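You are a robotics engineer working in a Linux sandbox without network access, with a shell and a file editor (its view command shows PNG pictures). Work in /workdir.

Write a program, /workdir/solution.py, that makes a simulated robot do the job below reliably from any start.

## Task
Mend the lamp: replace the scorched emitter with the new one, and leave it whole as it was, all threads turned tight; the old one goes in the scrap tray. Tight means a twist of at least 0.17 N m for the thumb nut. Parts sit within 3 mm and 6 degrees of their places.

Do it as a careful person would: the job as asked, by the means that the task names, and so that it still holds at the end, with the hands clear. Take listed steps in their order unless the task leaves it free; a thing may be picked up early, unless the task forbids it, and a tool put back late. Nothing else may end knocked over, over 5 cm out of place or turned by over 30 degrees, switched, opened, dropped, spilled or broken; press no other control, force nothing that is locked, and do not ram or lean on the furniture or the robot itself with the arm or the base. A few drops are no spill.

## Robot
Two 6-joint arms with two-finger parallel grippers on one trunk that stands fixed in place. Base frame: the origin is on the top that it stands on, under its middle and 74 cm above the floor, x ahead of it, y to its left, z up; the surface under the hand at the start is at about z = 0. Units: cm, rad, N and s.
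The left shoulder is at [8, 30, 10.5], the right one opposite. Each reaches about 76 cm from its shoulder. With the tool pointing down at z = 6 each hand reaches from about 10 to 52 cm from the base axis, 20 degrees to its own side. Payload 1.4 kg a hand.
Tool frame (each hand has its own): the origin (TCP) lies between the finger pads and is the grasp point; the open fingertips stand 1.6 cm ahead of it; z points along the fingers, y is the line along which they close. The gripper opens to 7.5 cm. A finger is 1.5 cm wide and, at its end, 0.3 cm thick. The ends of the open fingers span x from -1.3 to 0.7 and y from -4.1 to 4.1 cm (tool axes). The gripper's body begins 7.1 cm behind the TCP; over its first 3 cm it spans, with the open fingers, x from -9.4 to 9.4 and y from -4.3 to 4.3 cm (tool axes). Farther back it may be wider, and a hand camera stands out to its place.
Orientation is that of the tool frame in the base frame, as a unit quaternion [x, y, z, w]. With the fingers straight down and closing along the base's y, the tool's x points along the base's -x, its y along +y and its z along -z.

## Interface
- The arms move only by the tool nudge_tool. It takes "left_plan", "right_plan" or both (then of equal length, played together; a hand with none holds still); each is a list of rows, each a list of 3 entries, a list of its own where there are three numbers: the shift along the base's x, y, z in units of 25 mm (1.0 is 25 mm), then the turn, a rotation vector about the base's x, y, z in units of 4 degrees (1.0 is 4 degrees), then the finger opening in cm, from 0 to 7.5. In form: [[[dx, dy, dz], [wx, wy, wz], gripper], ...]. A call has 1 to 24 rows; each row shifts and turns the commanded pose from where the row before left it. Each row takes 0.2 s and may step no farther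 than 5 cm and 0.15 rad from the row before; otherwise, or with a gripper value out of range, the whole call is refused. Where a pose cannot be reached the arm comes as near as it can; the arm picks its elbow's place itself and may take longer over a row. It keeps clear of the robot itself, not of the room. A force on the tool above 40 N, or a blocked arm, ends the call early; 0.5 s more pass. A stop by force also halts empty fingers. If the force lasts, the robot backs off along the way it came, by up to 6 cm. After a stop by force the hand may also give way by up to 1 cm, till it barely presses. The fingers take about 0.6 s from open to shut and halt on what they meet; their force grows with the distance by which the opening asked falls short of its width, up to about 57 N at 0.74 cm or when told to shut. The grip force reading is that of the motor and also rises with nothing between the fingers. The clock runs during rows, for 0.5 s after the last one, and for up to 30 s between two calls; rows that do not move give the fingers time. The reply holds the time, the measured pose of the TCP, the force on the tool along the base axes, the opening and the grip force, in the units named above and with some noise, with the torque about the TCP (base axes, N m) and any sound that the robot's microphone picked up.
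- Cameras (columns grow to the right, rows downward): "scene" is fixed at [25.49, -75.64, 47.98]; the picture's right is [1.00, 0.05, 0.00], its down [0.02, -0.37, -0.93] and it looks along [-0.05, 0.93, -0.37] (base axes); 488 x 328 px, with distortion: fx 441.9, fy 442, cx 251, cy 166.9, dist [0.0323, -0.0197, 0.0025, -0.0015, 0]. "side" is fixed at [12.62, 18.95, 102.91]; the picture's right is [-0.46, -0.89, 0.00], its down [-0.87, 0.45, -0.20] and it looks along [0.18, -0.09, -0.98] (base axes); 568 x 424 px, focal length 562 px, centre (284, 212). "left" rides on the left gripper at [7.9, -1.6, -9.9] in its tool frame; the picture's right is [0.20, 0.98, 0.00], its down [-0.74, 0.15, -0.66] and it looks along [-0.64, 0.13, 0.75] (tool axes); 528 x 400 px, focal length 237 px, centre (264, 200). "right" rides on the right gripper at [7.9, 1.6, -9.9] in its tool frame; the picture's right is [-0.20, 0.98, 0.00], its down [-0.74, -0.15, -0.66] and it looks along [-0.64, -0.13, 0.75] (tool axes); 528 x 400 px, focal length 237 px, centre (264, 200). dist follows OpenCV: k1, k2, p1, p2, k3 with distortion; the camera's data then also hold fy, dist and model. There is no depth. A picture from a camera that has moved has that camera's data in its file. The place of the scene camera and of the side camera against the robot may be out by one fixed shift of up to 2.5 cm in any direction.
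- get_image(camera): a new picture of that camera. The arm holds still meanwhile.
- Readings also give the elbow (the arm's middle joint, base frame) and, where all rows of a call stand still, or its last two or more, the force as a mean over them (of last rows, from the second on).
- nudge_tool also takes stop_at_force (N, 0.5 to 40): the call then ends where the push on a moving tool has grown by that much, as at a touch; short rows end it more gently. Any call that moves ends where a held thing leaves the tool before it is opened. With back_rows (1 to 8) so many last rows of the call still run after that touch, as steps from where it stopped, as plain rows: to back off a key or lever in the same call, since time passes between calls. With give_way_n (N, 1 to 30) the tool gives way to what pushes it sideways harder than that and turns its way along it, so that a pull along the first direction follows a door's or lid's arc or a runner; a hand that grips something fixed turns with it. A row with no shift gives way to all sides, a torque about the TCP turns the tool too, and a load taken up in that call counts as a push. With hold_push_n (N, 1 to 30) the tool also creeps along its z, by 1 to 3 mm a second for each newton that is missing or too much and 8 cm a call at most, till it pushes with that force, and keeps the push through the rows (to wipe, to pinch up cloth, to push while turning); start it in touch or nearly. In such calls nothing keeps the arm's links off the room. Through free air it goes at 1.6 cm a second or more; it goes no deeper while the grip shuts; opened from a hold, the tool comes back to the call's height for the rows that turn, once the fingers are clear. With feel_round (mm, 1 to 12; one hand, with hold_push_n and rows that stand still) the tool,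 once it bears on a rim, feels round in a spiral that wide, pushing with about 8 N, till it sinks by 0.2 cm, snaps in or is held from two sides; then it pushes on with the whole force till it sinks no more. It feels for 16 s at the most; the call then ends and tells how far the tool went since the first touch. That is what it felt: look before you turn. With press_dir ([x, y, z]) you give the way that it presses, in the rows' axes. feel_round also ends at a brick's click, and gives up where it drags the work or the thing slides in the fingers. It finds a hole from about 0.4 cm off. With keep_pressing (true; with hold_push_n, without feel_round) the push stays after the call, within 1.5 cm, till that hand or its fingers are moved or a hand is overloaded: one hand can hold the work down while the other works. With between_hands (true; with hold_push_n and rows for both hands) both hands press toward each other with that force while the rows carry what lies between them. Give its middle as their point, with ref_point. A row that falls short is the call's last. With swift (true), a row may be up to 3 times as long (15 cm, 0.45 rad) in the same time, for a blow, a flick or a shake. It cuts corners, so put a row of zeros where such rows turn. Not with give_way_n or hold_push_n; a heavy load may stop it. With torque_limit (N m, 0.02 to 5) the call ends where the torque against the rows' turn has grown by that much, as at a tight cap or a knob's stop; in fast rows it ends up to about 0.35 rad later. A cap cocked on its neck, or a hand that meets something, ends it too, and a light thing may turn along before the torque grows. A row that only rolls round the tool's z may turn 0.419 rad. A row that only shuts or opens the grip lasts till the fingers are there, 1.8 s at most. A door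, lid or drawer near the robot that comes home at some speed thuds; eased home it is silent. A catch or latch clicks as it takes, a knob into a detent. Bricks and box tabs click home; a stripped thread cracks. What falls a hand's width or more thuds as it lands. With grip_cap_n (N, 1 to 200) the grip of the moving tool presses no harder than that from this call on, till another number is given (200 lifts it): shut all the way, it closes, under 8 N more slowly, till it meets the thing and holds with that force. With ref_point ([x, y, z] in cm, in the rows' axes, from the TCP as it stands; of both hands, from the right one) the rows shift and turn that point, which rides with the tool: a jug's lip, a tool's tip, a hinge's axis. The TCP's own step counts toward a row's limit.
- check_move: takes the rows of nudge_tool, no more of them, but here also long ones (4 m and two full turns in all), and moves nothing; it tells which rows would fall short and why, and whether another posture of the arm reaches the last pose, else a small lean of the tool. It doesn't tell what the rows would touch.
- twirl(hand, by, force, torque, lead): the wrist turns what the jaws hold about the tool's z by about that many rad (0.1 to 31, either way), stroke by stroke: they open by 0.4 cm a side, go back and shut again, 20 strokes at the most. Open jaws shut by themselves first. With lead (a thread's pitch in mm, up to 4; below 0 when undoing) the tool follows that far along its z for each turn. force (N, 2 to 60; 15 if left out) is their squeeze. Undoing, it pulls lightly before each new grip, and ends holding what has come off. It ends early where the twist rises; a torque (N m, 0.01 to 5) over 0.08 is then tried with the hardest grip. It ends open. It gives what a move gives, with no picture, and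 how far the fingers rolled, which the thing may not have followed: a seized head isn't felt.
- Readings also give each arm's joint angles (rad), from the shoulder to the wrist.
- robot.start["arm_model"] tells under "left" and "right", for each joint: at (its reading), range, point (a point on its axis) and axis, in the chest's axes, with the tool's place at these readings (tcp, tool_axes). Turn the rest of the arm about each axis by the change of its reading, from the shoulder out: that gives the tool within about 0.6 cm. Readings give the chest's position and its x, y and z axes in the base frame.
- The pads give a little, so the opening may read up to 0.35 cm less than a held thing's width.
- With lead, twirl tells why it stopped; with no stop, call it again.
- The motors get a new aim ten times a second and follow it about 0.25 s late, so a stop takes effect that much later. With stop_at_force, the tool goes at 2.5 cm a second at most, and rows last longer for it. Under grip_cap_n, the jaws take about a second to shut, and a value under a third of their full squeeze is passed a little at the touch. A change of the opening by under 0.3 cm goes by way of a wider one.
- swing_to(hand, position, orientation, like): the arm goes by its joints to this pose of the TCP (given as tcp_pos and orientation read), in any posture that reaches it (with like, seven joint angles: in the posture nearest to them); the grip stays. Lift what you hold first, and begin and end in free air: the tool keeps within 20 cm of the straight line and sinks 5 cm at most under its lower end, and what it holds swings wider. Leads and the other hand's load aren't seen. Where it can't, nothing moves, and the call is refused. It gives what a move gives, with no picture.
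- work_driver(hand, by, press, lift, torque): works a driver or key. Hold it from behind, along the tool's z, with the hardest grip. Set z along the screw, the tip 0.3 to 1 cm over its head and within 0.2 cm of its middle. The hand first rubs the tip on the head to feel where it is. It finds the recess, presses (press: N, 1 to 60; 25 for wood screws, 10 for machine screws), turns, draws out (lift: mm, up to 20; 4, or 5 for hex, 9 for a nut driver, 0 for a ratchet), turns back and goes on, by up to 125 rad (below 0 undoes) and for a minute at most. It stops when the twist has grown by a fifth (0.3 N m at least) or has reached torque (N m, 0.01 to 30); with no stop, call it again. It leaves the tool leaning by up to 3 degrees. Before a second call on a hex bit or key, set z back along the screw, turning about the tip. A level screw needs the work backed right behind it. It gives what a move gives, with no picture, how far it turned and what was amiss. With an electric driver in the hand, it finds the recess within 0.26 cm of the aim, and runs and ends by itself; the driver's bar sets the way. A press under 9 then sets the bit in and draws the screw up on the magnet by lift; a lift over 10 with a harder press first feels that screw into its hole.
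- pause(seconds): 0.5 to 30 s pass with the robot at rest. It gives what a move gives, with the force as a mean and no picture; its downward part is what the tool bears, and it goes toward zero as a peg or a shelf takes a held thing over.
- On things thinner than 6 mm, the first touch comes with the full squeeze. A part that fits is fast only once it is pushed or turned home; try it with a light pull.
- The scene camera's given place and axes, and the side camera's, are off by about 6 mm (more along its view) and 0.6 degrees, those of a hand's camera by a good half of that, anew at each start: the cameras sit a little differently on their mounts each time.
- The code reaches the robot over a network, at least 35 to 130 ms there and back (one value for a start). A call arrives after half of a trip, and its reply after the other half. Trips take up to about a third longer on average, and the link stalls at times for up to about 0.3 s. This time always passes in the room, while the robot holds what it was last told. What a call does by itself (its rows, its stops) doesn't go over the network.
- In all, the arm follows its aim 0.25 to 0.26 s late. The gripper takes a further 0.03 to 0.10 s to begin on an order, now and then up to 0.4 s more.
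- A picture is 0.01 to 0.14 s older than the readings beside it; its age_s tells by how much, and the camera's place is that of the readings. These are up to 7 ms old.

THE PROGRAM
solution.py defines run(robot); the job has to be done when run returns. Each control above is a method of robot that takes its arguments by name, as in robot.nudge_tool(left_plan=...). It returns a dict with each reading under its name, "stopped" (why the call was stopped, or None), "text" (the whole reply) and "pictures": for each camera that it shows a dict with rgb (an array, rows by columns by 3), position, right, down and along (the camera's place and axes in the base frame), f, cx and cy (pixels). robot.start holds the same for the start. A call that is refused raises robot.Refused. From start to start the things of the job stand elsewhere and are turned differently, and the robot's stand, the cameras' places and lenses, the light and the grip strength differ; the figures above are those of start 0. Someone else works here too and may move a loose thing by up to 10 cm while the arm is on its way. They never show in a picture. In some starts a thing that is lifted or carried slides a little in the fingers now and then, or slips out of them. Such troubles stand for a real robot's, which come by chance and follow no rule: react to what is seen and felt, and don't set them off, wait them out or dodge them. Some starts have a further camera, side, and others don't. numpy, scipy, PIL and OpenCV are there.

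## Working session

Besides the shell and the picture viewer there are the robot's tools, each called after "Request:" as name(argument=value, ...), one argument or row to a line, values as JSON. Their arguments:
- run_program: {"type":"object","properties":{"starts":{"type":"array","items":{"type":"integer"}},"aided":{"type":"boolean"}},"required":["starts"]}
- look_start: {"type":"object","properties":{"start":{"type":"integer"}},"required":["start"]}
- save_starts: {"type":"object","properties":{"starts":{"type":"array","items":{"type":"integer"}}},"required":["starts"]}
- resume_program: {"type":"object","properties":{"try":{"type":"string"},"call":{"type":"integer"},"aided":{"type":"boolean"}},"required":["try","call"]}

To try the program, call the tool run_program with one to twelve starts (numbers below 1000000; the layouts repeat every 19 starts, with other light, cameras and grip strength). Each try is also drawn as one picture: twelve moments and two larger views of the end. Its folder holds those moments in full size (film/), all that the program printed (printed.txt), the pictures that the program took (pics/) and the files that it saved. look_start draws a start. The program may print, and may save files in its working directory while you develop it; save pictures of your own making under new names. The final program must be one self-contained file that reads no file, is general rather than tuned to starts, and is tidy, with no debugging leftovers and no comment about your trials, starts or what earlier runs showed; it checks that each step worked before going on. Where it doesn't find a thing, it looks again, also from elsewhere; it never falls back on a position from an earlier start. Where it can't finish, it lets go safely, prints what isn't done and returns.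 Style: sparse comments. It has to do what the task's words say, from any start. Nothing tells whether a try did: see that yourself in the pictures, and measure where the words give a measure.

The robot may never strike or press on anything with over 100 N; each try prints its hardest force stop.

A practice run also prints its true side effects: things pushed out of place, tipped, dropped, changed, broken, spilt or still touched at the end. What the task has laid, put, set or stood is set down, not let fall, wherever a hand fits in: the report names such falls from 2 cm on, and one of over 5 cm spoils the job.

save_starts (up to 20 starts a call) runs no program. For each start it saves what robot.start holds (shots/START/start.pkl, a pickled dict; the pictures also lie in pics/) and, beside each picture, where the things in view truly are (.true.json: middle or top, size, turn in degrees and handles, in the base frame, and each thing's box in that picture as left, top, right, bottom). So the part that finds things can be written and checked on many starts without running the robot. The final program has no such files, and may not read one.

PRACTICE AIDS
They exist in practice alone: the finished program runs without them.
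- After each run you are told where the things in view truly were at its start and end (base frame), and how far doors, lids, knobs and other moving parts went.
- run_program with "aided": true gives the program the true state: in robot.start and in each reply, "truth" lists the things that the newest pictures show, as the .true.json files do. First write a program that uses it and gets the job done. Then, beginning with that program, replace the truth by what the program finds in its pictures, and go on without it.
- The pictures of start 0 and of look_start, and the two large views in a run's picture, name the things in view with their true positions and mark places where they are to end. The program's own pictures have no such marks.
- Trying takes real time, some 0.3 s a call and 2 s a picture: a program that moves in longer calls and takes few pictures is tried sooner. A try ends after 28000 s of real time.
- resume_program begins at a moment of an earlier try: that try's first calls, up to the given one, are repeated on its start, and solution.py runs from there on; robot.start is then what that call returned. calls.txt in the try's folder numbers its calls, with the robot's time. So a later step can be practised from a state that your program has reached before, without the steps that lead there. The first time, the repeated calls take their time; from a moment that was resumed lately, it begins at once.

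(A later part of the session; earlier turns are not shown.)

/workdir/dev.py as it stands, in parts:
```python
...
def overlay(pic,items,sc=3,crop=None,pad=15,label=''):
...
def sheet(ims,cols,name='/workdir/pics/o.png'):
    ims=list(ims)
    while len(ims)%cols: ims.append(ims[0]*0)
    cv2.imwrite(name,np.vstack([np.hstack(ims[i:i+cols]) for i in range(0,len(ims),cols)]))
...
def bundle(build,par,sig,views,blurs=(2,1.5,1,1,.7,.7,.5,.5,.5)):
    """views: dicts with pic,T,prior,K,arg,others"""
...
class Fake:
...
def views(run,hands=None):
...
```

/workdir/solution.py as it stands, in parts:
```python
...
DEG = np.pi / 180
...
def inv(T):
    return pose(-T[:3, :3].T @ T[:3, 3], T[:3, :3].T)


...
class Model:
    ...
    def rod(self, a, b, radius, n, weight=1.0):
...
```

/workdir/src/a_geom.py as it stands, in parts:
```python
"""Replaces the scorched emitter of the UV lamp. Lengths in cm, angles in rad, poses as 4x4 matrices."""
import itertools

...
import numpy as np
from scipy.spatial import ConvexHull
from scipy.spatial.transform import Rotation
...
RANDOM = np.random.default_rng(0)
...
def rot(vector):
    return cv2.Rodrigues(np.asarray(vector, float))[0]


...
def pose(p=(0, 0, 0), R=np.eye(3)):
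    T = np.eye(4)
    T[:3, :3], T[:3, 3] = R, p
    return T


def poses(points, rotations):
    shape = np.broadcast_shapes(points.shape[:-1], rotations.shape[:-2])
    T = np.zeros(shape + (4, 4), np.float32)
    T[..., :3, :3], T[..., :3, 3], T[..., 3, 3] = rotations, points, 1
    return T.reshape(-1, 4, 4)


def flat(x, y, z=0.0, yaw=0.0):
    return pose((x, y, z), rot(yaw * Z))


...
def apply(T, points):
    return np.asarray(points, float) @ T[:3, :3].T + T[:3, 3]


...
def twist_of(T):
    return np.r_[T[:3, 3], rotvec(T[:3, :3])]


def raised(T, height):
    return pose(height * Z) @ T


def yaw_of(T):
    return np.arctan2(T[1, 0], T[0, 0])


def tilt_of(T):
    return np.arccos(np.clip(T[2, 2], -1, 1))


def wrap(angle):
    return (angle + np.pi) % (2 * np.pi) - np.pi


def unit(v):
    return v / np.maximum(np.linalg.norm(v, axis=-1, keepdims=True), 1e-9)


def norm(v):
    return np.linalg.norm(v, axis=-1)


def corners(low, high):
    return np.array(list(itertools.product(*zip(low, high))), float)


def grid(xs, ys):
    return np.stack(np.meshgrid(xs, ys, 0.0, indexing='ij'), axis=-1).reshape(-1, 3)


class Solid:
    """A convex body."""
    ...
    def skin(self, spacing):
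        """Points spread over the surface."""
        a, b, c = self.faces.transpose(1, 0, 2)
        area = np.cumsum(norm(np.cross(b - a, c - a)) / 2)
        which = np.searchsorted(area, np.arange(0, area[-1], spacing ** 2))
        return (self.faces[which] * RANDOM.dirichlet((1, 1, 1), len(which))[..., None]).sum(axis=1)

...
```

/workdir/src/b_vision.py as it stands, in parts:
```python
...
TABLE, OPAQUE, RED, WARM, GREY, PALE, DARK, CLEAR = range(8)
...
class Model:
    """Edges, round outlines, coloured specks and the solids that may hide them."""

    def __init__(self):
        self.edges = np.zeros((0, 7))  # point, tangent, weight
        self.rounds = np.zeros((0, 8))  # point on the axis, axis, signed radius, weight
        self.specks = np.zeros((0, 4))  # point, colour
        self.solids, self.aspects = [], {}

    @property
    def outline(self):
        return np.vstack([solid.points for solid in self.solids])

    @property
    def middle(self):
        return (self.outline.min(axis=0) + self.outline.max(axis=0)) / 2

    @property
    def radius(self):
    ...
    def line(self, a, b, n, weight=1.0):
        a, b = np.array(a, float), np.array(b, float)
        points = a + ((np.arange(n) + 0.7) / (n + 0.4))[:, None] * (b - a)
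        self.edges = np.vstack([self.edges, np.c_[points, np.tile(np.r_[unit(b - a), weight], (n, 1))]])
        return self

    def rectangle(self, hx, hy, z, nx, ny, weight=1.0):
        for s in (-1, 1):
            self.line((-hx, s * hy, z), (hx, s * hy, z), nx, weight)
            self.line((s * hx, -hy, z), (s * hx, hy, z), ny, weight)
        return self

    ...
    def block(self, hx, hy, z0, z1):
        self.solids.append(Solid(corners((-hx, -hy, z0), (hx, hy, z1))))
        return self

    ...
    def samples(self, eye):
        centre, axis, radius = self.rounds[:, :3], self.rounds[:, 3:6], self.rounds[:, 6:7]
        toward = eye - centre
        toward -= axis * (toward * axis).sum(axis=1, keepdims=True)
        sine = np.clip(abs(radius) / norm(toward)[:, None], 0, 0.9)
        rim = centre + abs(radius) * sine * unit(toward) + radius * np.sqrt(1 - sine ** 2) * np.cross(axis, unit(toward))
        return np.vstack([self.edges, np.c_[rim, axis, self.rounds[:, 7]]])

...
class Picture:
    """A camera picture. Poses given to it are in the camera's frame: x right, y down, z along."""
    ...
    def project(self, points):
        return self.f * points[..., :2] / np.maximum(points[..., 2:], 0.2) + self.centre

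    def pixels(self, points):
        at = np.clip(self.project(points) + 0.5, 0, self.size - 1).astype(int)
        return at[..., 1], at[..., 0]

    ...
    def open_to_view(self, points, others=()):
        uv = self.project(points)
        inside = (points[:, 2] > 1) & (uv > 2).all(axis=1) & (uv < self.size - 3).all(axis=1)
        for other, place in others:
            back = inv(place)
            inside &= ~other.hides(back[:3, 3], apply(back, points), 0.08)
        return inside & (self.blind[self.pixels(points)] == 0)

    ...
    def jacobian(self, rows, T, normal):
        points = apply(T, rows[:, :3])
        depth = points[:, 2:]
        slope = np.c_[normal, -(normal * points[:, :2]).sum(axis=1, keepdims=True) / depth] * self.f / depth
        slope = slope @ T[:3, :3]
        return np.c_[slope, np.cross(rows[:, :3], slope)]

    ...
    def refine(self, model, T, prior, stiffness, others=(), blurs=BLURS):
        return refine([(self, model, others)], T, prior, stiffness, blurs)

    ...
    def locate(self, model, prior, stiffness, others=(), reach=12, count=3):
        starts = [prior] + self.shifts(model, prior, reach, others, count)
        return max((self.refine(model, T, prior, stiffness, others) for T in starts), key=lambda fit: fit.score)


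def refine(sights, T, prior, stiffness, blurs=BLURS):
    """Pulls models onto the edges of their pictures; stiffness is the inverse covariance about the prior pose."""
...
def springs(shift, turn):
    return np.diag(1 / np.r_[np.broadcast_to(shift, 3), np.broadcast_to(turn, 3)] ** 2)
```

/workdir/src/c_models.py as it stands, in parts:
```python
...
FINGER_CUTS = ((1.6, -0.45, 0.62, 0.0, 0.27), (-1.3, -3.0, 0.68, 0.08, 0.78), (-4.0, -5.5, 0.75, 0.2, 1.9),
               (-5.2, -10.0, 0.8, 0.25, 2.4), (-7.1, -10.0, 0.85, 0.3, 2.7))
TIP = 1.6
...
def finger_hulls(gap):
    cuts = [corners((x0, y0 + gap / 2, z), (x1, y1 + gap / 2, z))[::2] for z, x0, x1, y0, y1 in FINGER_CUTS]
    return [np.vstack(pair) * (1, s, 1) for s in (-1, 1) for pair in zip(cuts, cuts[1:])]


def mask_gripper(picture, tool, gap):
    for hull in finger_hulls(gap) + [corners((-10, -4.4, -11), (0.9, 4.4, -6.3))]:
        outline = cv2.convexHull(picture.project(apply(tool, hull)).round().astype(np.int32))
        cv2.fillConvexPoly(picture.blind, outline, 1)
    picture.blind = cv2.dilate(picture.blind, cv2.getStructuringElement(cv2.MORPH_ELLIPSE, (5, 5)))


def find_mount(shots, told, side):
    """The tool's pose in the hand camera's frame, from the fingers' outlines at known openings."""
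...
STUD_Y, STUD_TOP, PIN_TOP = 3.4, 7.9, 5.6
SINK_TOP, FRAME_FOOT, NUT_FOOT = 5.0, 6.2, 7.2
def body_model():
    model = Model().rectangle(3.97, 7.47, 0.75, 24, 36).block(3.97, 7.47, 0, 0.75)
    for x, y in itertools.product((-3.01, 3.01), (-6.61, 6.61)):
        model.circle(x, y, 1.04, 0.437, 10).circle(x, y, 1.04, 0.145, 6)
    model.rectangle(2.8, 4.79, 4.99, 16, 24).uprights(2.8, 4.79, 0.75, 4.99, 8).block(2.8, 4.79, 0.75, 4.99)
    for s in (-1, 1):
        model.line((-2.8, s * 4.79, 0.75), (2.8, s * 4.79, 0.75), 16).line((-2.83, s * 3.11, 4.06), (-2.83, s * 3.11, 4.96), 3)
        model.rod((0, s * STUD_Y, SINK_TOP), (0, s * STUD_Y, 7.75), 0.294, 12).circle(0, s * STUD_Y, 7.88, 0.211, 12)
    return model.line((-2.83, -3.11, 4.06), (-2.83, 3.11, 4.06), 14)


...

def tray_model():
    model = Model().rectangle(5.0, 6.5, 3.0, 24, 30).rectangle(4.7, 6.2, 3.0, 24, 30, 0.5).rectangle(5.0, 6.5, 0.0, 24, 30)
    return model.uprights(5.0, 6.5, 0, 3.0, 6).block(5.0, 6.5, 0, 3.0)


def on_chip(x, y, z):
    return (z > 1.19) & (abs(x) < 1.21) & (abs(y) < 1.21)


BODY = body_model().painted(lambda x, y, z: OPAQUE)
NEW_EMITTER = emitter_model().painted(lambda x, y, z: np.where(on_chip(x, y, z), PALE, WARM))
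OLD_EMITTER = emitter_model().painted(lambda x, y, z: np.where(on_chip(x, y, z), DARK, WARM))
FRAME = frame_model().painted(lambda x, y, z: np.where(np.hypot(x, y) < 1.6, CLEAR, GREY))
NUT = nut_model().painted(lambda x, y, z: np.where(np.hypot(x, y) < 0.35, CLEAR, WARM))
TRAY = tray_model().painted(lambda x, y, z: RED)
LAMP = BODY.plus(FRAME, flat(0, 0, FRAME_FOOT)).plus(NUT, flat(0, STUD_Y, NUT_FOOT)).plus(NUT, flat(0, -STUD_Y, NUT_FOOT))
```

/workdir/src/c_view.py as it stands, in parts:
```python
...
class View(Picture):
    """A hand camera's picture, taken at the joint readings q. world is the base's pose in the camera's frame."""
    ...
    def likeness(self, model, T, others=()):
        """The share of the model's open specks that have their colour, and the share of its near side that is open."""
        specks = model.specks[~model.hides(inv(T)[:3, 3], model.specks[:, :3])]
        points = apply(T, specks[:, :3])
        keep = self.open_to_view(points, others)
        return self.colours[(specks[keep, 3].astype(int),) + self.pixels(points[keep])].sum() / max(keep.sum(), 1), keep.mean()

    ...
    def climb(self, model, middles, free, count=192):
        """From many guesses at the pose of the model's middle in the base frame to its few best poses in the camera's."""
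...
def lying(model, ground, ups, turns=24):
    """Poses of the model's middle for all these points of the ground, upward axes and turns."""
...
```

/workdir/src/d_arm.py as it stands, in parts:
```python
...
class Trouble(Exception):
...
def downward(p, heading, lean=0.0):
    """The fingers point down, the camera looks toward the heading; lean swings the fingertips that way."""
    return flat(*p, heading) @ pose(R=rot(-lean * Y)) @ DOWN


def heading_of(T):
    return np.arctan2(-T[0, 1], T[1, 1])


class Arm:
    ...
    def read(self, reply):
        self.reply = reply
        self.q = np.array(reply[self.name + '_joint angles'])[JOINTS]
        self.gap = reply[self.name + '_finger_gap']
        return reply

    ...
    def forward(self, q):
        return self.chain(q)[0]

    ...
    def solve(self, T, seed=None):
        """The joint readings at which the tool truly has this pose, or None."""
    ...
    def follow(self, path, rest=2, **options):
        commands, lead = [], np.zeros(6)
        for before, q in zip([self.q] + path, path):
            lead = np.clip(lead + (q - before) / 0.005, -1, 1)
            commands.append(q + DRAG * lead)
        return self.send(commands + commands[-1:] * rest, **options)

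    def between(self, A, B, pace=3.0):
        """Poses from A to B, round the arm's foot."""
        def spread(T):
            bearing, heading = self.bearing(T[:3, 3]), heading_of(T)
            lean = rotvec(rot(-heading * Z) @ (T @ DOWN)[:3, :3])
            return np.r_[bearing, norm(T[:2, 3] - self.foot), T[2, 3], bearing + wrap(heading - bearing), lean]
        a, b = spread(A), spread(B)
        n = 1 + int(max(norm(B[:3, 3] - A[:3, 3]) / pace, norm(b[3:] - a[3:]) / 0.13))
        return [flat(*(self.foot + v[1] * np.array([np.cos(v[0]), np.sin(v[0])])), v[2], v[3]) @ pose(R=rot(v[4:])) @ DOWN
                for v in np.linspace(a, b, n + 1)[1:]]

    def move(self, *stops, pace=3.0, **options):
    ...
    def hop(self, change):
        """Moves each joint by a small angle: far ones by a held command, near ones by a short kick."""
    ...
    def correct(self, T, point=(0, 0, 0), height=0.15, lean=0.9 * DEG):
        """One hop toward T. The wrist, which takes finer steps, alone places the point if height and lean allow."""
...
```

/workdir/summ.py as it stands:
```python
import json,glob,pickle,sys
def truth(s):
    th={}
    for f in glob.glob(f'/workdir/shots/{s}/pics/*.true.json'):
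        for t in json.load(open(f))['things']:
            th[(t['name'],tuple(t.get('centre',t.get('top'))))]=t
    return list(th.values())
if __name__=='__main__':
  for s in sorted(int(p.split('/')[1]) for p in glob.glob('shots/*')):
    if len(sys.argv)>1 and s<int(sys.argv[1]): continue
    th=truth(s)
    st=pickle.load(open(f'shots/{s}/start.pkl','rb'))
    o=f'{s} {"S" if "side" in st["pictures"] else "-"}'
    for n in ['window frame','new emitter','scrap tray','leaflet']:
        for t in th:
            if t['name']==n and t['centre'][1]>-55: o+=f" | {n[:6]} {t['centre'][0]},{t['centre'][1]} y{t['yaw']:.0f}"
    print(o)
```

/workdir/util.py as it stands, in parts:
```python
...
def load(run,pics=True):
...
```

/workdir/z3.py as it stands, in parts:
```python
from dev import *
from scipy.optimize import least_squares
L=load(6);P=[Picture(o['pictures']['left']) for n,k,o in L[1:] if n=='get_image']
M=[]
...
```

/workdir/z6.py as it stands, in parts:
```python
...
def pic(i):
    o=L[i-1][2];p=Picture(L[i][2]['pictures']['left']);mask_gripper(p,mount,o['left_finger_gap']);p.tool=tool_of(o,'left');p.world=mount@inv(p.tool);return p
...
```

```bash
cd /workdir && cat > z12.py <<'EOF'
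from dev import *
V=[]
def build(p,a):
    globals().update(p)
    m=Model()
    def rect(hx,hy,z,c,w=1):
        for s in (-1,1):
            m.line((-hx+c,s*hy,z),(hx-c,s*hy,z),20,w);m.line((s*hx,-hy+c,z),(s*hx,hy-c,z),26,w)
    rect(tx,ty,tz,.8);rect(bx,by,0.,.8)
    m.solids.append(Solid(np.vstack([corners((-tx,-ty,tz),(tx,ty,tz)),corners((-bx,-by,0),(bx,by,0))])))
    return m
par=dict(tx=5,ty=6.5,tz=3,bx=5,by=6.5)
import summ
for s in (100,102,104,107,108,109,110,111,112,115,116,117):
    th={t['name']:t for t in summ.truth(s)};c=th['window frame']['centre'];t=th['scrap tray']
    for i,a,mk in views(f'runs/022_start{s}'):
        v=mk();W=flat(*c[:2]);TT=flat(*t['centre'][:2],0,(t['yaw'])*DEG)
        if v.likeness(TRAY,v.world@TT)[1]<.8 or v.likeness(LAMP,v.world@W)[1]<.7 or norm((v.world@TT)[:3,3])>42: continue
        f=v.locate(LAMP,v.world@W,springs(1,.1),reach=25)
        if f.support<.5: continue
        T=f.T@inv(W)@TT
        V.append(dict(s=[(v,0,[(LAMP,f.T)])],T=T,prior=T,K=springs(.05,.005)))
print(len(V));par=bundle(build,par,{'*':.3},V)
print([round(v['fit'].support,2) for v in V])
import z6
ims=[overlay(V[i]['s'][0][0],[(build(par,0),V[i]['T'])],2.4,[200,180]) for i in (0,1,3,5)]
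for i in (138,144):
    p=z6.pic(i);f=p.locate(BODY,p.world@flat(33.8,19.5),springs(1,.1),reach=25)
    g=Model().rod((0,-4.79,2.5),(0,-6.4,2.5),.8,8)
    ims.append(overlay(p,[(BODY,f.T),(g,f.T)],2.4,[200,180]))
for i in (0,1,3):
    v,_,o=V[i]['s'][0];ims.append(overlay(v,[(g,o[0][1])],4.8,[100,90]))
sheet(ims,3)
EOF
python3 z12.py
```

```text
14
tx=4.947(0.005) ty=6.472(0.006) tz=2.844(0.014) bx=4.814(0.009) by=6.232(0.011)
[np.float64(0.88), np.float64(0.82), np.float64(0.78), np.float64(0.79), np.float64(0.85), np.float64(0.83), np.float64(0.77), np.float64(0.81), np.float64(0.75), np.float64(0.82), np.float64(0.85), np.float64(0.85), np.float64(0.89), np.float64(0.87)]
```

View /workdir/pics/o.png

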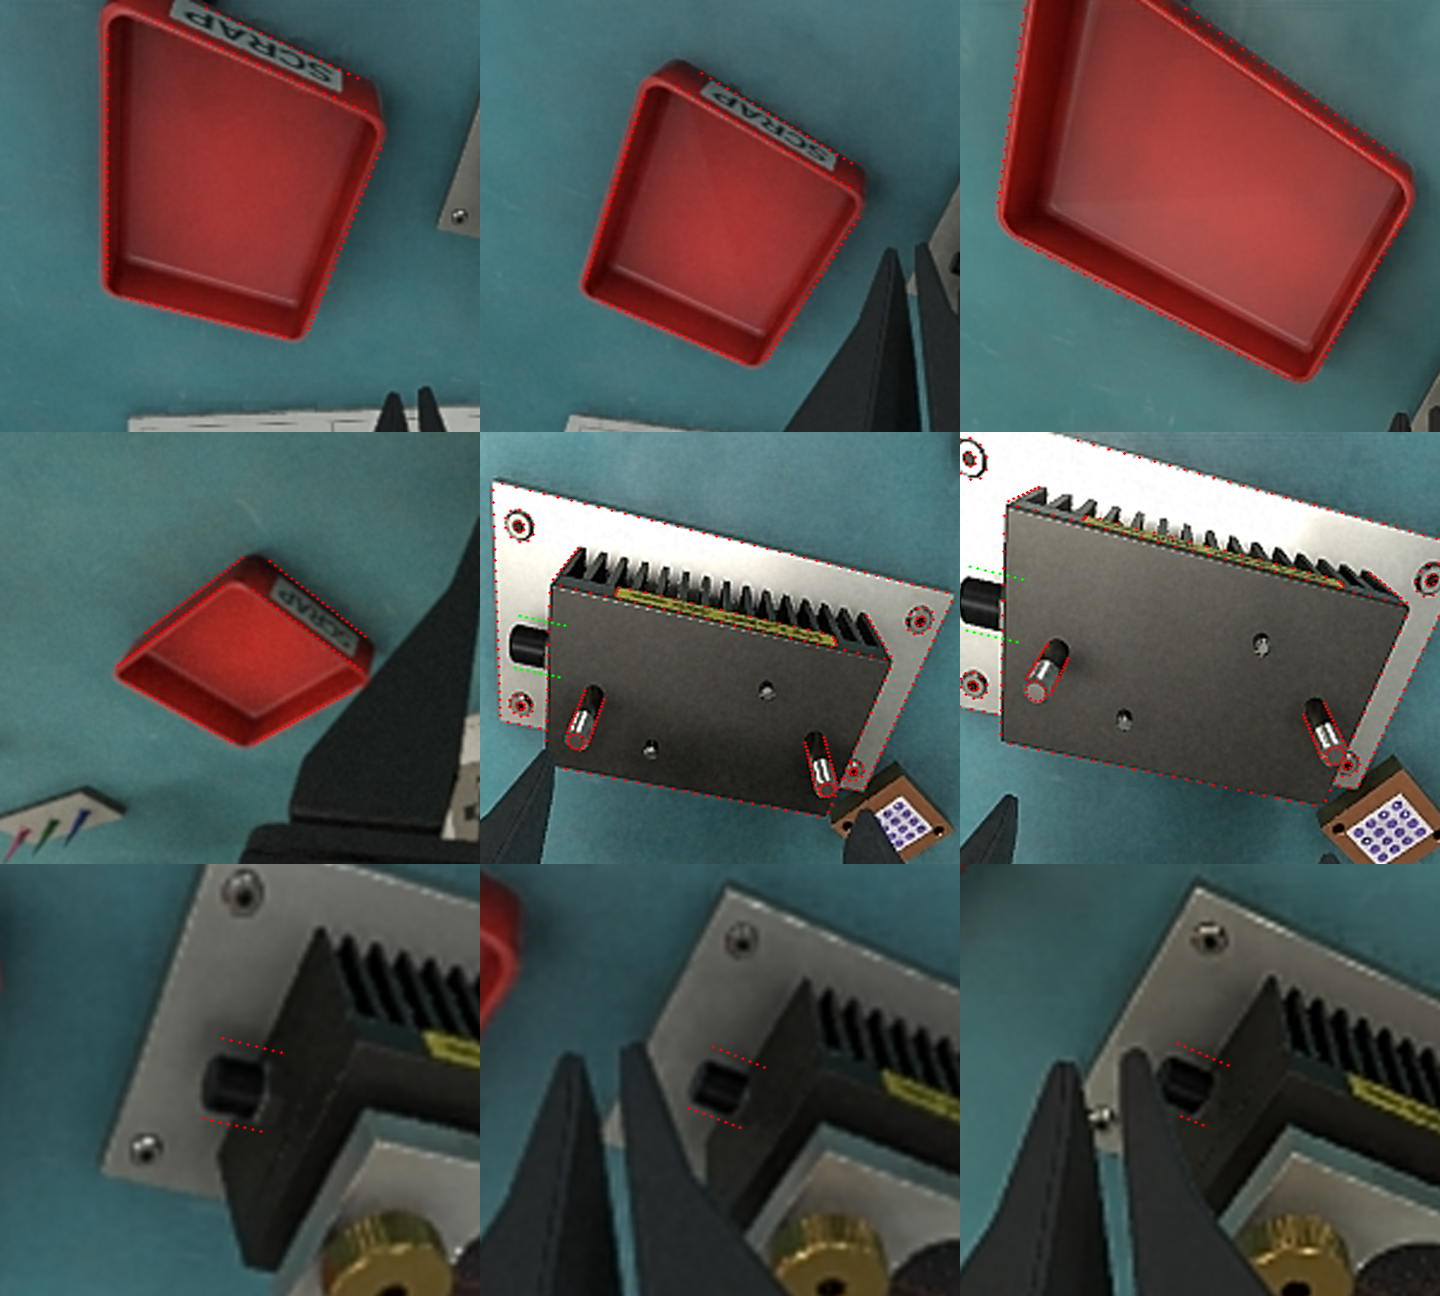

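```bash
cd /workdir && python3 - <<'EOF'
p='src/c_models.py';s=open(p).read()
a=s.index('def tray_model');b=s.index('def on_chip')
s=s[:a]+'''def tray_model():
    model = Model().rectangle(4.95, 6.47, 2.86, 24, 30).rectangle(4.81, 6.23, 0.0, 24, 30).block(4.8, 6.22, 0, 0.4)
    for axis, s in itertools.product((0, 1), (-1, 1)):
        wall = np.vstack([corners((-4.81, -6.23, 0), (4.81, 6.23, 0)), corners((-4.95, -6.47, 2.86), (4.95, 6.47, 2.86))])
        wall[wall[:, axis] * s < 0, axis] = s * (4.6, 6.1)[axis]
        model.solids.append(Solid(wall))
    return model


'''+s[b:]
s=s.replace("    return model.line((-2.83, -3.11, 4.06), (-2.83, 3.11, 4.06), 14)","    return model.line((-2.83, -3.11, 4.06), (-2.83, 3.11, 4.06), 14).rod((0, -4.79, 2.5), (0, -6.5, 2.5), 0.58, 6)")
s=s.replace('''def mask_gripper(picture, tool, gap):
    for hull in finger_hulls(gap) + [corners((-10, -4.4, -11), (0.9, 4.4, -6.3))]:''','''PALM, WRIST = corners((-10, -4.4, -11), (0.9, 4.4, -6.3)), corners((-13, -3.5, -19), (9.6, 3.5, -9.8))
FINGER_SKIN = np.vstack([np.vstack([hull, Solid(hull).skin(0.7 - 0.15 * hull[0, 2])]) for hull in finger_hulls(0.01)])
HAND_SKIN = np.vstack([PALM, WRIST, Solid(PALM).skin(1.8), Solid(WRIST).skin(2.4)])


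def gripper_points(gap):
    return np.vstack([FINGER_SKIN + gap / 2 * np.sign(FINGER_SKIN) * Y, HAND_SKIN])


def mask_gripper(picture, tool, gap):
    for hull in finger_hulls(gap) + [PALM]:''')
open(p,'w').write(s)
p='src/b_vision.py';s=open(p).read()
s=s.replace("    @property\n","    @functools.cached_property\n")
open(p,'w').write(s)
p='src/a_geom.py';s=open(p).read()
s=s.replace("import itertools","import functools\nimport itertools").replace("from scipy.spatial import ConvexHull","from scipy.optimize import least_squares\nfrom scipy.spatial import ConvexHull")
s=s.replace('''def wrap(''','''def angle_between(a, b):
    return np.arccos(np.clip(unit(a) @ unit(b), -1, 1))


def swing(a, b):
    """The least turn, as a rotation vector, that takes direction a to direction b."""
    return unit(np.cross(a, b) + 1e-8 * Y) * angle_between(a, b)


def toward(angle):
    return np.array([np.cos(angle), np.sin(angle)])


def wrap(''')
open(p,'w').write(s)
p='src/b_vision.py';s=open(p).read()
s=s.replace("toward = eye - centre\n        toward -= axis * (toward * axis)","sight = eye - centre\n        sight -= axis * (sight * axis)").replace("norm(toward)","norm(sight)").replace("unit(toward)","unit(sight)")
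open(p,'w').write(s)
p='src/d_arm.py';s=open(p).read()
s=s.replace("v[1] * np.array([np.cos(v[0]), np.sin(v[0])])","v[1] * toward(v[0])")
open(p,'w').write(s)
EOF
cat > src/e_bench.py <<'EOF'


# ---------------------------------------------------------------- what is known of the bench

MAP_CORNER, MAP_SHAPE = np.array([-15, -90]), (100, 180)
CELLS = grid(*(MAP_CORNER[i] + np.arange(MAP_SHAPE[i]) for i in (0, 1)))
TRUNK_RADIUS, REACH = 6.0, 64.0
LEVEL, LOOSE = np.array([1, 1, 0.3, 0, 0, 1]), np.ones(6)


class Thing:
    def __init__(self, name, model, ups=(Z,)):
        self.name, self.model, self.ups = name, model, ups
        self.pose = self.grip = None
        self.lost = True
        self.mirages = []

    def middle(self):
        return apply(self.pose, self.model.middle)

    def span(self):
        heights = apply(self.pose, self.model.outline)[:, 2]
        return heights.min(), heights.max()


def level_springs(T, shift=0.5):
    to_base = np.kron(np.eye(2), T[:3, :3])
    return to_base.T @ springs((shift, shift, 0.08), (0.004, 0.004, 0.2)) @ to_base


class Bench:
    """The things of the job, and a map of where the table is bare."""

    def __init__(self):
        self.lamp, self.tray, self.frame = Thing('lamp', BODY), Thing('scrap tray', TRAY), Thing('window frame', FRAME, (Z, X))
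        self.old = Thing('scorched emitter', OLD_EMITTER, (Z, -Z, X, Y))
        self.new = Thing('new emitter', NEW_EMITTER, (Z, -Z, X, Y))
        self.nuts = [Thing('thumb nut', NUT, (Z, -Z, X)) for _ in range(2)]
        self.things = [self.lamp, self.tray, self.frame, self.old, self.new] + self.nuts
        self.seen, self.bare = np.zeros(MAP_SHAPE, bool), np.zeros(MAP_SHAPE, bool)
        self.chart()

    def known(self, *but):
        return [thing for thing in self.things if not thing.lost and thing not in but]

    def others(self, view, *but):
        return [(thing.model, view.world @ thing.pose) for thing in self.known(*but)]

    def chart(self, *views):
        """Whatever is neither bare table nor a known thing is taken to stand the taller the wider it is."""
        for view in views:
            points = apply(view.world, CELLS)
            inside = (points[:, 2] > 1) & (abs(view.project(points) - view.centre) < view.size / 2 - 3).all(axis=1)
            table = cv2.erode(view.colours[TABLE].astype(np.uint8), np.ones((3, 3), np.uint8))
            self.seen |= inside.reshape(MAP_SHAPE)
            self.bare |= (inside & (table[view.pixels(points)] > 0) & (norm(points) < 65)).reshape(MAP_SHAPE)
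        explained = self.bare.ravel().copy()
        for thing in self.known():
            explained |= self.distance(CELLS + thing.span()[0] * Z, [thing]) < 2.5
        self.depth = cv2.distanceTransform((~explained).reshape(MAP_SHAPE).astype(np.uint8), cv2.DIST_L2, 5)
        self.heights = np.where(self.depth > 0, 4 + 2 * (self.depth - 1) * self.seen, 0)
        self.heights[norm(CELLS).reshape(MAP_SHAPE) < TRUNK_RADIUS] = 100

    @staticmethod
    def cells(points):
        return tuple(np.clip(points[:, :2] - MAP_CORNER + 0.5, 0, np.array(MAP_SHAPE) - 1).astype(int).T)

    @staticmethod
    def distance(points, things):
        least = np.full(len(points), 99.0)
        for thing in things:
            local = apply(inv(thing.pose), points)
            near = norm(local - thing.model.middle) < thing.model.radius + 10
            for solid in thing.model.solids:
                least[near] = np.minimum(least[near], solid.distance(local[near]))
        return least

    def clearance(self, points, *but):
        return np.minimum(points[:, 2] - self.heights[self.cells(points)], self.distance(points, self.known(*but)))

    def ground(self, points, *but):
        """The height of the level face under each point."""
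        height = np.zeros(len(points))
        for thing in self.known(*but):
            for solid in thing.model.solids:
                top = apply(thing.pose, solid.points)[:, 2].max()
                over = solid.distance(apply(inv(thing.pose), points * (1, 1, 0) + (top - 0.2) * Z)) < 0
                height = np.where(over & (points[:, 2] > top), np.maximum(height, top), height)
        return height

    def resting(self, thing, T):
        """The pose near T in which the thing lies flat on what is under it, if there is one."""
        model = thing.model
        if model is NUT and abs(T[2, 2]) < 0.9:
            T = T @ flat(0, 0, 0, np.arctan2(T[2, 1], T[2, 0]))
        up = max(np.vstack([T[:3, :3].T, -T[:3, :3].T]), key=lambda axis: axis[2])
        middle = apply(T, model.middle)
        T = pose(middle, rot(swing(up, Z)) @ T[:3, :3]) @ pose(-model.middle)
        drop = apply(T, model.outline)[:, 2].min() - self.ground(middle[None], thing)[0]
        return raised(T, -drop) if angle_between(up, Z) < 0.02 + 0.2 / model.radius and -1.5 < drop < 0.45 else None

    def judge(self, thing, view, fit, others):
        """The fit's score if edges and colours both bear it out."""
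        likeness, shown = view.likeness(thing.model, fit.T, others)
        good = fit.support > 0.36 and likeness > 0.55 and fit.support + likeness > 1.12 and shown > 0.35
        LOG('judge', thing.name, good, round(fit.support, 2), round(likeness, 2), round(shown, 2), round(fit.score), (inv(view.world) @ fit.T)[:3, 3], round(tilt_of(inv(view.world) @ fit.T) / DEG))
        return fit.score + 60 * likeness if good else None

    def adopt(self, thing, view, fits):
        """Takes the best of these fits for the thing's pose and returns it."""
        others = self.others(view, thing)
        judged = [(self.judge(thing, view, fit, others), fit) for fit in fits]
        for score, fit in sorted((pair for pair in judged if pair[0] is not None), key=lambda pair: -pair[0]):
            T = inv(view.world) @ fit.T
            rest = self.resting(thing, T)
            if rest is not None:
                fit = view.refine(thing.model, view.world @ pose(apply(T, thing.model.middle) - apply(rest, thing.model.middle)) @ rest,
                                  view.world @ rest, level_springs(rest), others)
                T = inv(view.world) @ fit.T
                rest = self.resting(thing, T)
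            middle = apply(T, thing.model.middle)
            doubted = fit.support < 0.6 and any(norm(middle - place) < 1.5 for place in thing.mirages)
            if not doubted and self.distance(middle[None], self.known(thing, self.lamp))[0] > 0 and middle[2] > -1:
                thing.pose, thing.lost = T if rest is None else rest, False
                return fit
        return None

    def track(self, thing, view, twins=False):
        """Finds the thing near its last pose; with twins also in the poses that have much the same outline."""
        model, others = thing.model, self.others(view, thing)
        fits = [view.locate(model, view.world @ thing.pose, springs(0.3, 0.05), others, 20)]
        if twins and model is not FRAME:
            waist = model.solids[-1].points.mean(axis=0)
            for turn in ([np.pi * X] if model is NUT else [np.pi / 2 * Z, np.pi * X, np.pi * unit(X + Y)]):
                T = fits[0].T @ pose(waist, rot(turn)) @ pose(-waist)
                fits.append(view.refine(model, T, T, springs(0.3, 0.05), others))
        return self.adopt(thing, view, fits)

    def spot(self, thing, view, askew=False):
        """Searches the whole picture for the thing lying flat, or askew near other things."""
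        model, others = thing.model, self.others(view, thing)
        spacing = 0.3 + 0.1 * model.radius
        ground = grid(np.arange(0, 65, spacing), np.arange(-70, 70, spacing))
        ground = ground[self.depth[self.cells(ground)] < model.radius + 1.5]
        if askew:
            ground = ground[self.distance(ground, self.known(thing)) < model.radius]
        ground[:, 2] = self.ground(ground + 20 * Z, thing)
        colour = view.colours[np.bincount(model.specks[:, 3].astype(int)).argmax()]
        apart = cv2.distanceTransform((~colour).astype(np.uint8), cv2.DIST_L2, 3)

        def plausible(middles):
            points = apply(view.world, middles)
            near = apart[view.pixels(points)] * points[:, 2] < 0.6 * model.radius * view.f
            near[near] = view.open_to_view(points[near], others)
            return near
        if askew:
            middles = ground[RANDOM.integers(len(ground), size=300000)] + RANDOM.uniform(0.3, 1 + model.radius, (300000, 1)) * Z
            middles = middles[plausible(middles)]
            middles = np.repeat(middles, 1 + min(20, 100000 // (1 + len(middles))), axis=0)
            guesses = poses(middles, Rotation.random(len(middles) + 1, RANDOM).as_matrix()[1:])
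        else:
            guesses = lying(model, ground[plausible(ground + 2 * model.middle)], thing.ups)
        if not len(guesses):
            return None
        places = view.climb(model, guesses, LOOSE if askew else LEVEL, 400 if askew else 200)
        return self.adopt(thing, view, [view.refine(model, T, T, springs(0.3, 0.1) if askew else
                                                    level_springs(inv(view.world) @ T), others) for T in places])
EOF
cat > src/f_hand.py <<'EOF'


# ---------------------------------------------------------------- a hand that sees

class Hand(Arm):
    """The joint readings are off by a bias, which pictures of things of known pose reveal."""

    def __init__(self, robot, name, bench):
        super().__init__(robot, name)
        self.bench, self.held = bench, None
        self.told_mount, self.finger_shots = self.mount, []
        self.usual_bias = np.zeros(6)
        self.study_fingers(robot.start['pictures'][name])

    def study_fingers(self, data):
        self.finger_shots.append((Picture(data), self.gap))
        self.mount = find_mount(self.finger_shots, self.told_mount, self.side).T

    def send(self, commands, opening=None, **options):
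        reply = super().send(commands, opening, **options)
        if self.held:
            part, part.pose = self.held, self.tool() @ inv(self.held.grip)
            if self.gap < self.opening + 0.2 or 'left the tool' in (reply['stopped'] or ''):
                self.held, part.lost = None, True
                raise Trouble(f'the {part.name} slipped out')
        if reply['stopped']:
            raise Trouble(reply['stopped'])
        return reply

    def look(self, study=False):
        data = self.robot.get_image(camera=self.name)['pictures'][self.name]
        if study:
            self.study_fingers(data)
        self.bias = self.usual_bias
        view = View(data, self.mount, self.gap, self.q, self.tool())
        if self.held:
            self.check_grip(view)
        return view

    def check_grip(self, view):
        """Measures where the held part sits in the fingers."""
        part, prior = self.held, self.mount @ inv(self.held.grip)
        others = self.bench.others(view, part)
        fit = view.locate(part.model, prior, springs(0.3, 0.04), others)
        if fit.support < 0.55 or self.bench.judge(part, view, fit, others) is None:
            slides = RANDOM.normal(size=(4000, 6)) * (0.6, 0.1, 0.6, 0.04, 0.4, 0.04)
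            middle = inv(part.grip) @ pose(part.model.middle)
            guesses = self.tool() @ poses(middle[:3, 3] + slides[:, :3], Rotation.from_rotvec(slides[:, 3:]).as_matrix() @ middle[:3, :3])
            fits = [view.refine(part.model, T, T, springs(0.3, 0.04), others) for T in view.climb(part.model, guesses, LOOSE / 2)]
            fit = max([fit] + fits, key=lambda one: one.score + 60 * view.likeness(part.model, one.T, others)[0])
        part.grip = inv(fit.T) @ self.mount
        part.pose = self.tool() @ inv(part.grip)

    def anchor(self, view, T, fit):
        """Takes the bias under which the fitted thing has the pose T."""
        q = self.solve(T @ inv(fit.T) @ self.mount, self.q)
        if q is not None:
            self.bias = self.bias + q - self.q
        view.world = self.mount @ inv(self.tool())
        if self.held:
            self.held.pose = self.tool() @ inv(self.held.grip)

    def look_at_lamp(self, view=None):
        bench, view = self.bench, view or self.look()
        fit = view.locate(BODY, view.world @ bench.lamp.pose, springs(0.3, 0.02), bench.others(view, bench.lamp))
        LOG('lamp', round(fit.support, 2), round(fit.count), twist_of(inv(view.world @ bench.lamp.pose) @ fit.T) / (1, 1, 1, DEG, DEG, DEG))
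        if fit.support < 0.4:
            raise Trouble('the lamp is out of sight')
        self.anchor(view, bench.lamp.pose, fit)
        return view

    def calibrate(self, sightings, lamp):
        """Fits the bias and the lamp's pose to (joint readings, fit of the lamp) pairs."""
        floor = np.linalg.inv(springs(0.04, 0.003))
        weights = [np.linalg.cholesky(np.linalg.inv(4 * fit.cov + floor)).T for _, fit in sightings]

        def misses(x):
            return np.concatenate([x[:6] / 0.05, x[8:9] / 0.2] + [
                weight @ twist_of(inv(fit.T) @ self.mount @ inv(self.forward(q + x[:6])) @ flat(*x[6:]))
                for (q, fit), weight in zip(sightings, weights)])
        x = least_squares(misses, np.r_[self.usual_bias, lamp[:2, 3], 0, yaw_of(lamp)], loss='soft_l1', x_scale='jac').x
        self.bias = self.usual_bias = x[:6]
        LOG('calibrate', x[:6] / DEG, x[6:], abs(misses(x)[7:]).reshape(-1, 6).max(axis=1))
        return flat(x[6], x[7], 0, x[9])

    def post(self, inward, radius, height, lean=0.0):
        bearing = -self.side * inward
        return downward((*(self.foot + radius * toward(bearing)), height), bearing, lean)

    def facing(self, place, turn, back, height, lean=0.0):
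        heading = self.bearing(place) + turn
        return downward((*(place[:2] - back * toward(heading)), height), heading, lean)

    def reaches(self, *places):
        return all(self.room(self.solve(T)) > 0.06 for T in places)

    def slack(self, T, opening, *but):
        """By how much the gripper clears everything, less an allowance that grows from the fingertips back."""
        points = gripper_points(opening)
        return (self.bench.clearance(apply(T, points), *but) - np.minimum(0.12 + 0.1 * (TIP - points[:, 2]), 0.6)).min()

    def route(self, stops, opening):
        """Poses through the stops, each raised as far as it takes to pass over things, or None."""
        points = gripper_points(max(opening, self.gap))
        if self.held:
            points = np.vstack([points, apply(inv(self.held.grip), np.vstack([self.held.model.outline, self.held.model.specks[::3, :3]]))])
        line = stops[:1] + [T for A, B in zip(stops, stops[1:]) for T in self.between(A, B, 2.5)]
        heights = []
        for T in line:
            lifts = (lift for lift in np.arange(0, 16, 0.4) if self.bench.clearance(apply(raised(T, lift), points), self.held).min() > 1.6)
            heights.append(T[2, 3] + next(lifts, 99))
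        path = [raised(T, max(heights[max(i - 1, 0):i + 2]) - T[2, 3]) for i, T in enumerate(line)]
        return path if all(self.room(self.solve(T)) > 0 for T in path[1:]) else None

    def travel(self, goal, opening=None):
        start = self.tool()
        near = [self.post(-self.side * self.bearing(T[:3, 3]), 22, 12) for T in (start, goal)]
        for stops in ([start, goal], [start, near[1], goal], [start, *near, goal]):
            path = self.route(stops, opening or 0)
            if path:
                return self.move(*path, goal, opening=opening)
        raise Trouble('there is no clear way')

    def park(self):
        self.move(self.post(-0.45, 22, 15))
EOF
cat > src/g_job.py <<'EOF'


# ---------------------------------------------------------------- looking about

def find_lamp(view, foot):
    ground = grid(np.arange(5.0, 60), np.arange(-60.0, 60))
    ground = ground[(norm(ground[:, :2] - foot) < 52) & view.open_to_view(apply(view.world, ground + SINK_TOP * Z))]
    places = view.climb(LAMP, lying(LAMP, ground, [Z]), np.array([1, 1, 1, 0.3, 0.3, 1]))
    fit = max((view.refine(LAMP, T, T, springs(1, 0.1)) for T in places), key=lambda one: one.score)
    return fit if fit.support > 0.45 and fit.count > 150 and view.likeness(LAMP, fit.T)[0] > 0.7 else None


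def choose_hand(hands):
    """The hand nearest to the lamp, with a view from it and the lamp's fit in that. The other hand is parked."""
    for hand in hands:
        hand.move(raised(hand.tool(), 2), hand.post(0, 26, 15), hand.post(-0.45, 22, 15))
    for inward, hand in itertools.product((0.55, 0.85, 0.2, -0.2), hands):
        hand.move(hand.post(inward, 24, 19, 0.35))
        view = hand.look()
        fit = find_lamp(view, hand.foot)
        if fit and (inv(view.world) @ fit.T)[1, 3] * hand.side > -2:
            return hand, view, fit
        hand.park()
    raise Trouble('the lamp was not found')


class Worker:
    """Finds, picks up, sets down and fits loose parts."""

    def __init__(self, hand):
        self.hand, self.bench = hand, hand.bench

    def survey(self, view, fit):
        hand, bench = self.hand, self.bench
        views, sightings = [view], [(view.q, fit)]
        lamp = hand.calibrate(sightings, inv(view.world) @ fit.T)
        stations = ((0, 12, 15, 0), (-0.7, 10, 14, 0.3), (-1.6, 4, 14, 0), (0, 2, 13, 0), (1.6, 4, 14, 0), (0.7, 9, 13, 0))
        for i, station in enumerate(stations):
            hand.move(hand.facing(lamp[:3, 3], *station), opening=3.0 if i < 2 else 7.5)
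            views.append(hand.look(study=i < 2))
            fit = views[-1].locate(LAMP, views[-1].world @ lamp, springs(1, 0.05), reach=25)
            if fit.support > 0.45:
                sightings.append((hand.q, fit))
                lamp = hand.calibrate(sightings, lamp)
        if len(sightings) < 4:
            raise Trouble('the lamp could not be measured')
        for view in views:
            view.world = hand.mount @ inv(hand.forward(view.q + hand.bias))
        lamp = max((lamp, lamp @ flat(0, 0, 0, np.pi)), key=lambda T: sum(
            view.refine(LAMP, view.world @ T, view.world @ T, springs(0.3, 0.02)).score for view in views))
        places = [flat(0, 0), flat(0, 0, SINK_TOP), flat(0, 0, FRAME_FOOT), flat(0, STUD_Y, NUT_FOOT), flat(0, -STUD_Y, NUT_FOOT)]
        for thing, place in zip([bench.lamp, bench.old, bench.frame] + bench.nuts, places):
            thing.pose, thing.lost = lamp @ place, False
        for post in ((1.0, 22, 16), (0.6, 14, 14), (-0.1, 14, 14), (0.0, 24, 16)):
            hand.move(hand.post(*post))
            views.append(hand.look())
        bench.chart(*views)
        for thing in (bench.tray, bench.new):
            if not any(bench.spot(thing, view) for view in views[::-1]):
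                self.find(thing)
            bench.chart()

    def viewpoints(self, thing):
        hand = self.hand
        places = ([] if thing.pose is None else [thing.middle()]) + [self.bench.lamp.middle()]
        for place, (turn, back) in itertools.product(places, ((0, 5), (1.6, 2), (-1.6, 2))):
            yield hand.facing(place, turn, back, 14)
        for (radius, lean), inward in itertools.product(((22, 0), (34, 0.2), (13, 0)), (1.0, 0.5, 0.0, -0.5)):
            yield hand.post(inward, radius, 15, lean)

    def find(self, thing, view=None):
        hand, bench = self.hand, self.bench
        thing.lost = True
        for goal in [None] + list(self.viewpoints(thing)):
            if goal is not None:
                if not hand.route([hand.tool(), goal], 7.5):
                    continue
                hand.travel(goal, None if hand.held else 7.5)
            if goal is not None or view is None:
                view = hand.look()
            bench.chart(view)
            if bench.spot(thing, view) or (thing.grip is not None and bench.spot(thing, view, askew=True)):
                LOG('FOUND', thing.name, thing.pose[:3, 3], round(yaw_of(thing.pose) / DEG), round(tilt_of(thing.pose) / DEG))
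                return
        raise Trouble(f'the {thing.name} was not found')

    def sight(self, thing, twins=False):
        """Looks at a thing from close by. If it is not in its place, finds it and returns False."""
        view = self.hand.look()
        self.bench.chart(view)
        fit = self.bench.track(thing, view, twins)
        if fit:
            self.hand.anchor(view, thing.pose, fit)
        else:
            thing.mirages.append(thing.middle())
            self.find(thing, view)
        return fit is not None

    # ------------------------------------------------------------ picking up

    def grips(self, part):
        """(cost, tool pose, width) for the ways to grip the part as it lies."""
        T, body = part.pose, part.model.solids[-1].points
        waist, size, R = body.mean(axis=0), np.ptp(body, axis=0), part.pose[:3, :3]
        if part.model is NUT:
            closings = [(R @ rot(k * np.pi / 8 * Z) @ X, 2.4, 0) for k in range(16)]
        else:
            closings = [(s * R[:, i], size[i], cost) for i, cost in enumerate((0, 0.6, 0.3)) for s in (-1, 1)]
        shifts = (0, -2.5, 2.5) if part.model is FRAME else (0,) if part.model is NUT else (0, -1, 1)
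        for y, width, cost in closings:
            if abs(y[2]) > 0.75:
                continue
            down = unit(y * y[2] - Z)
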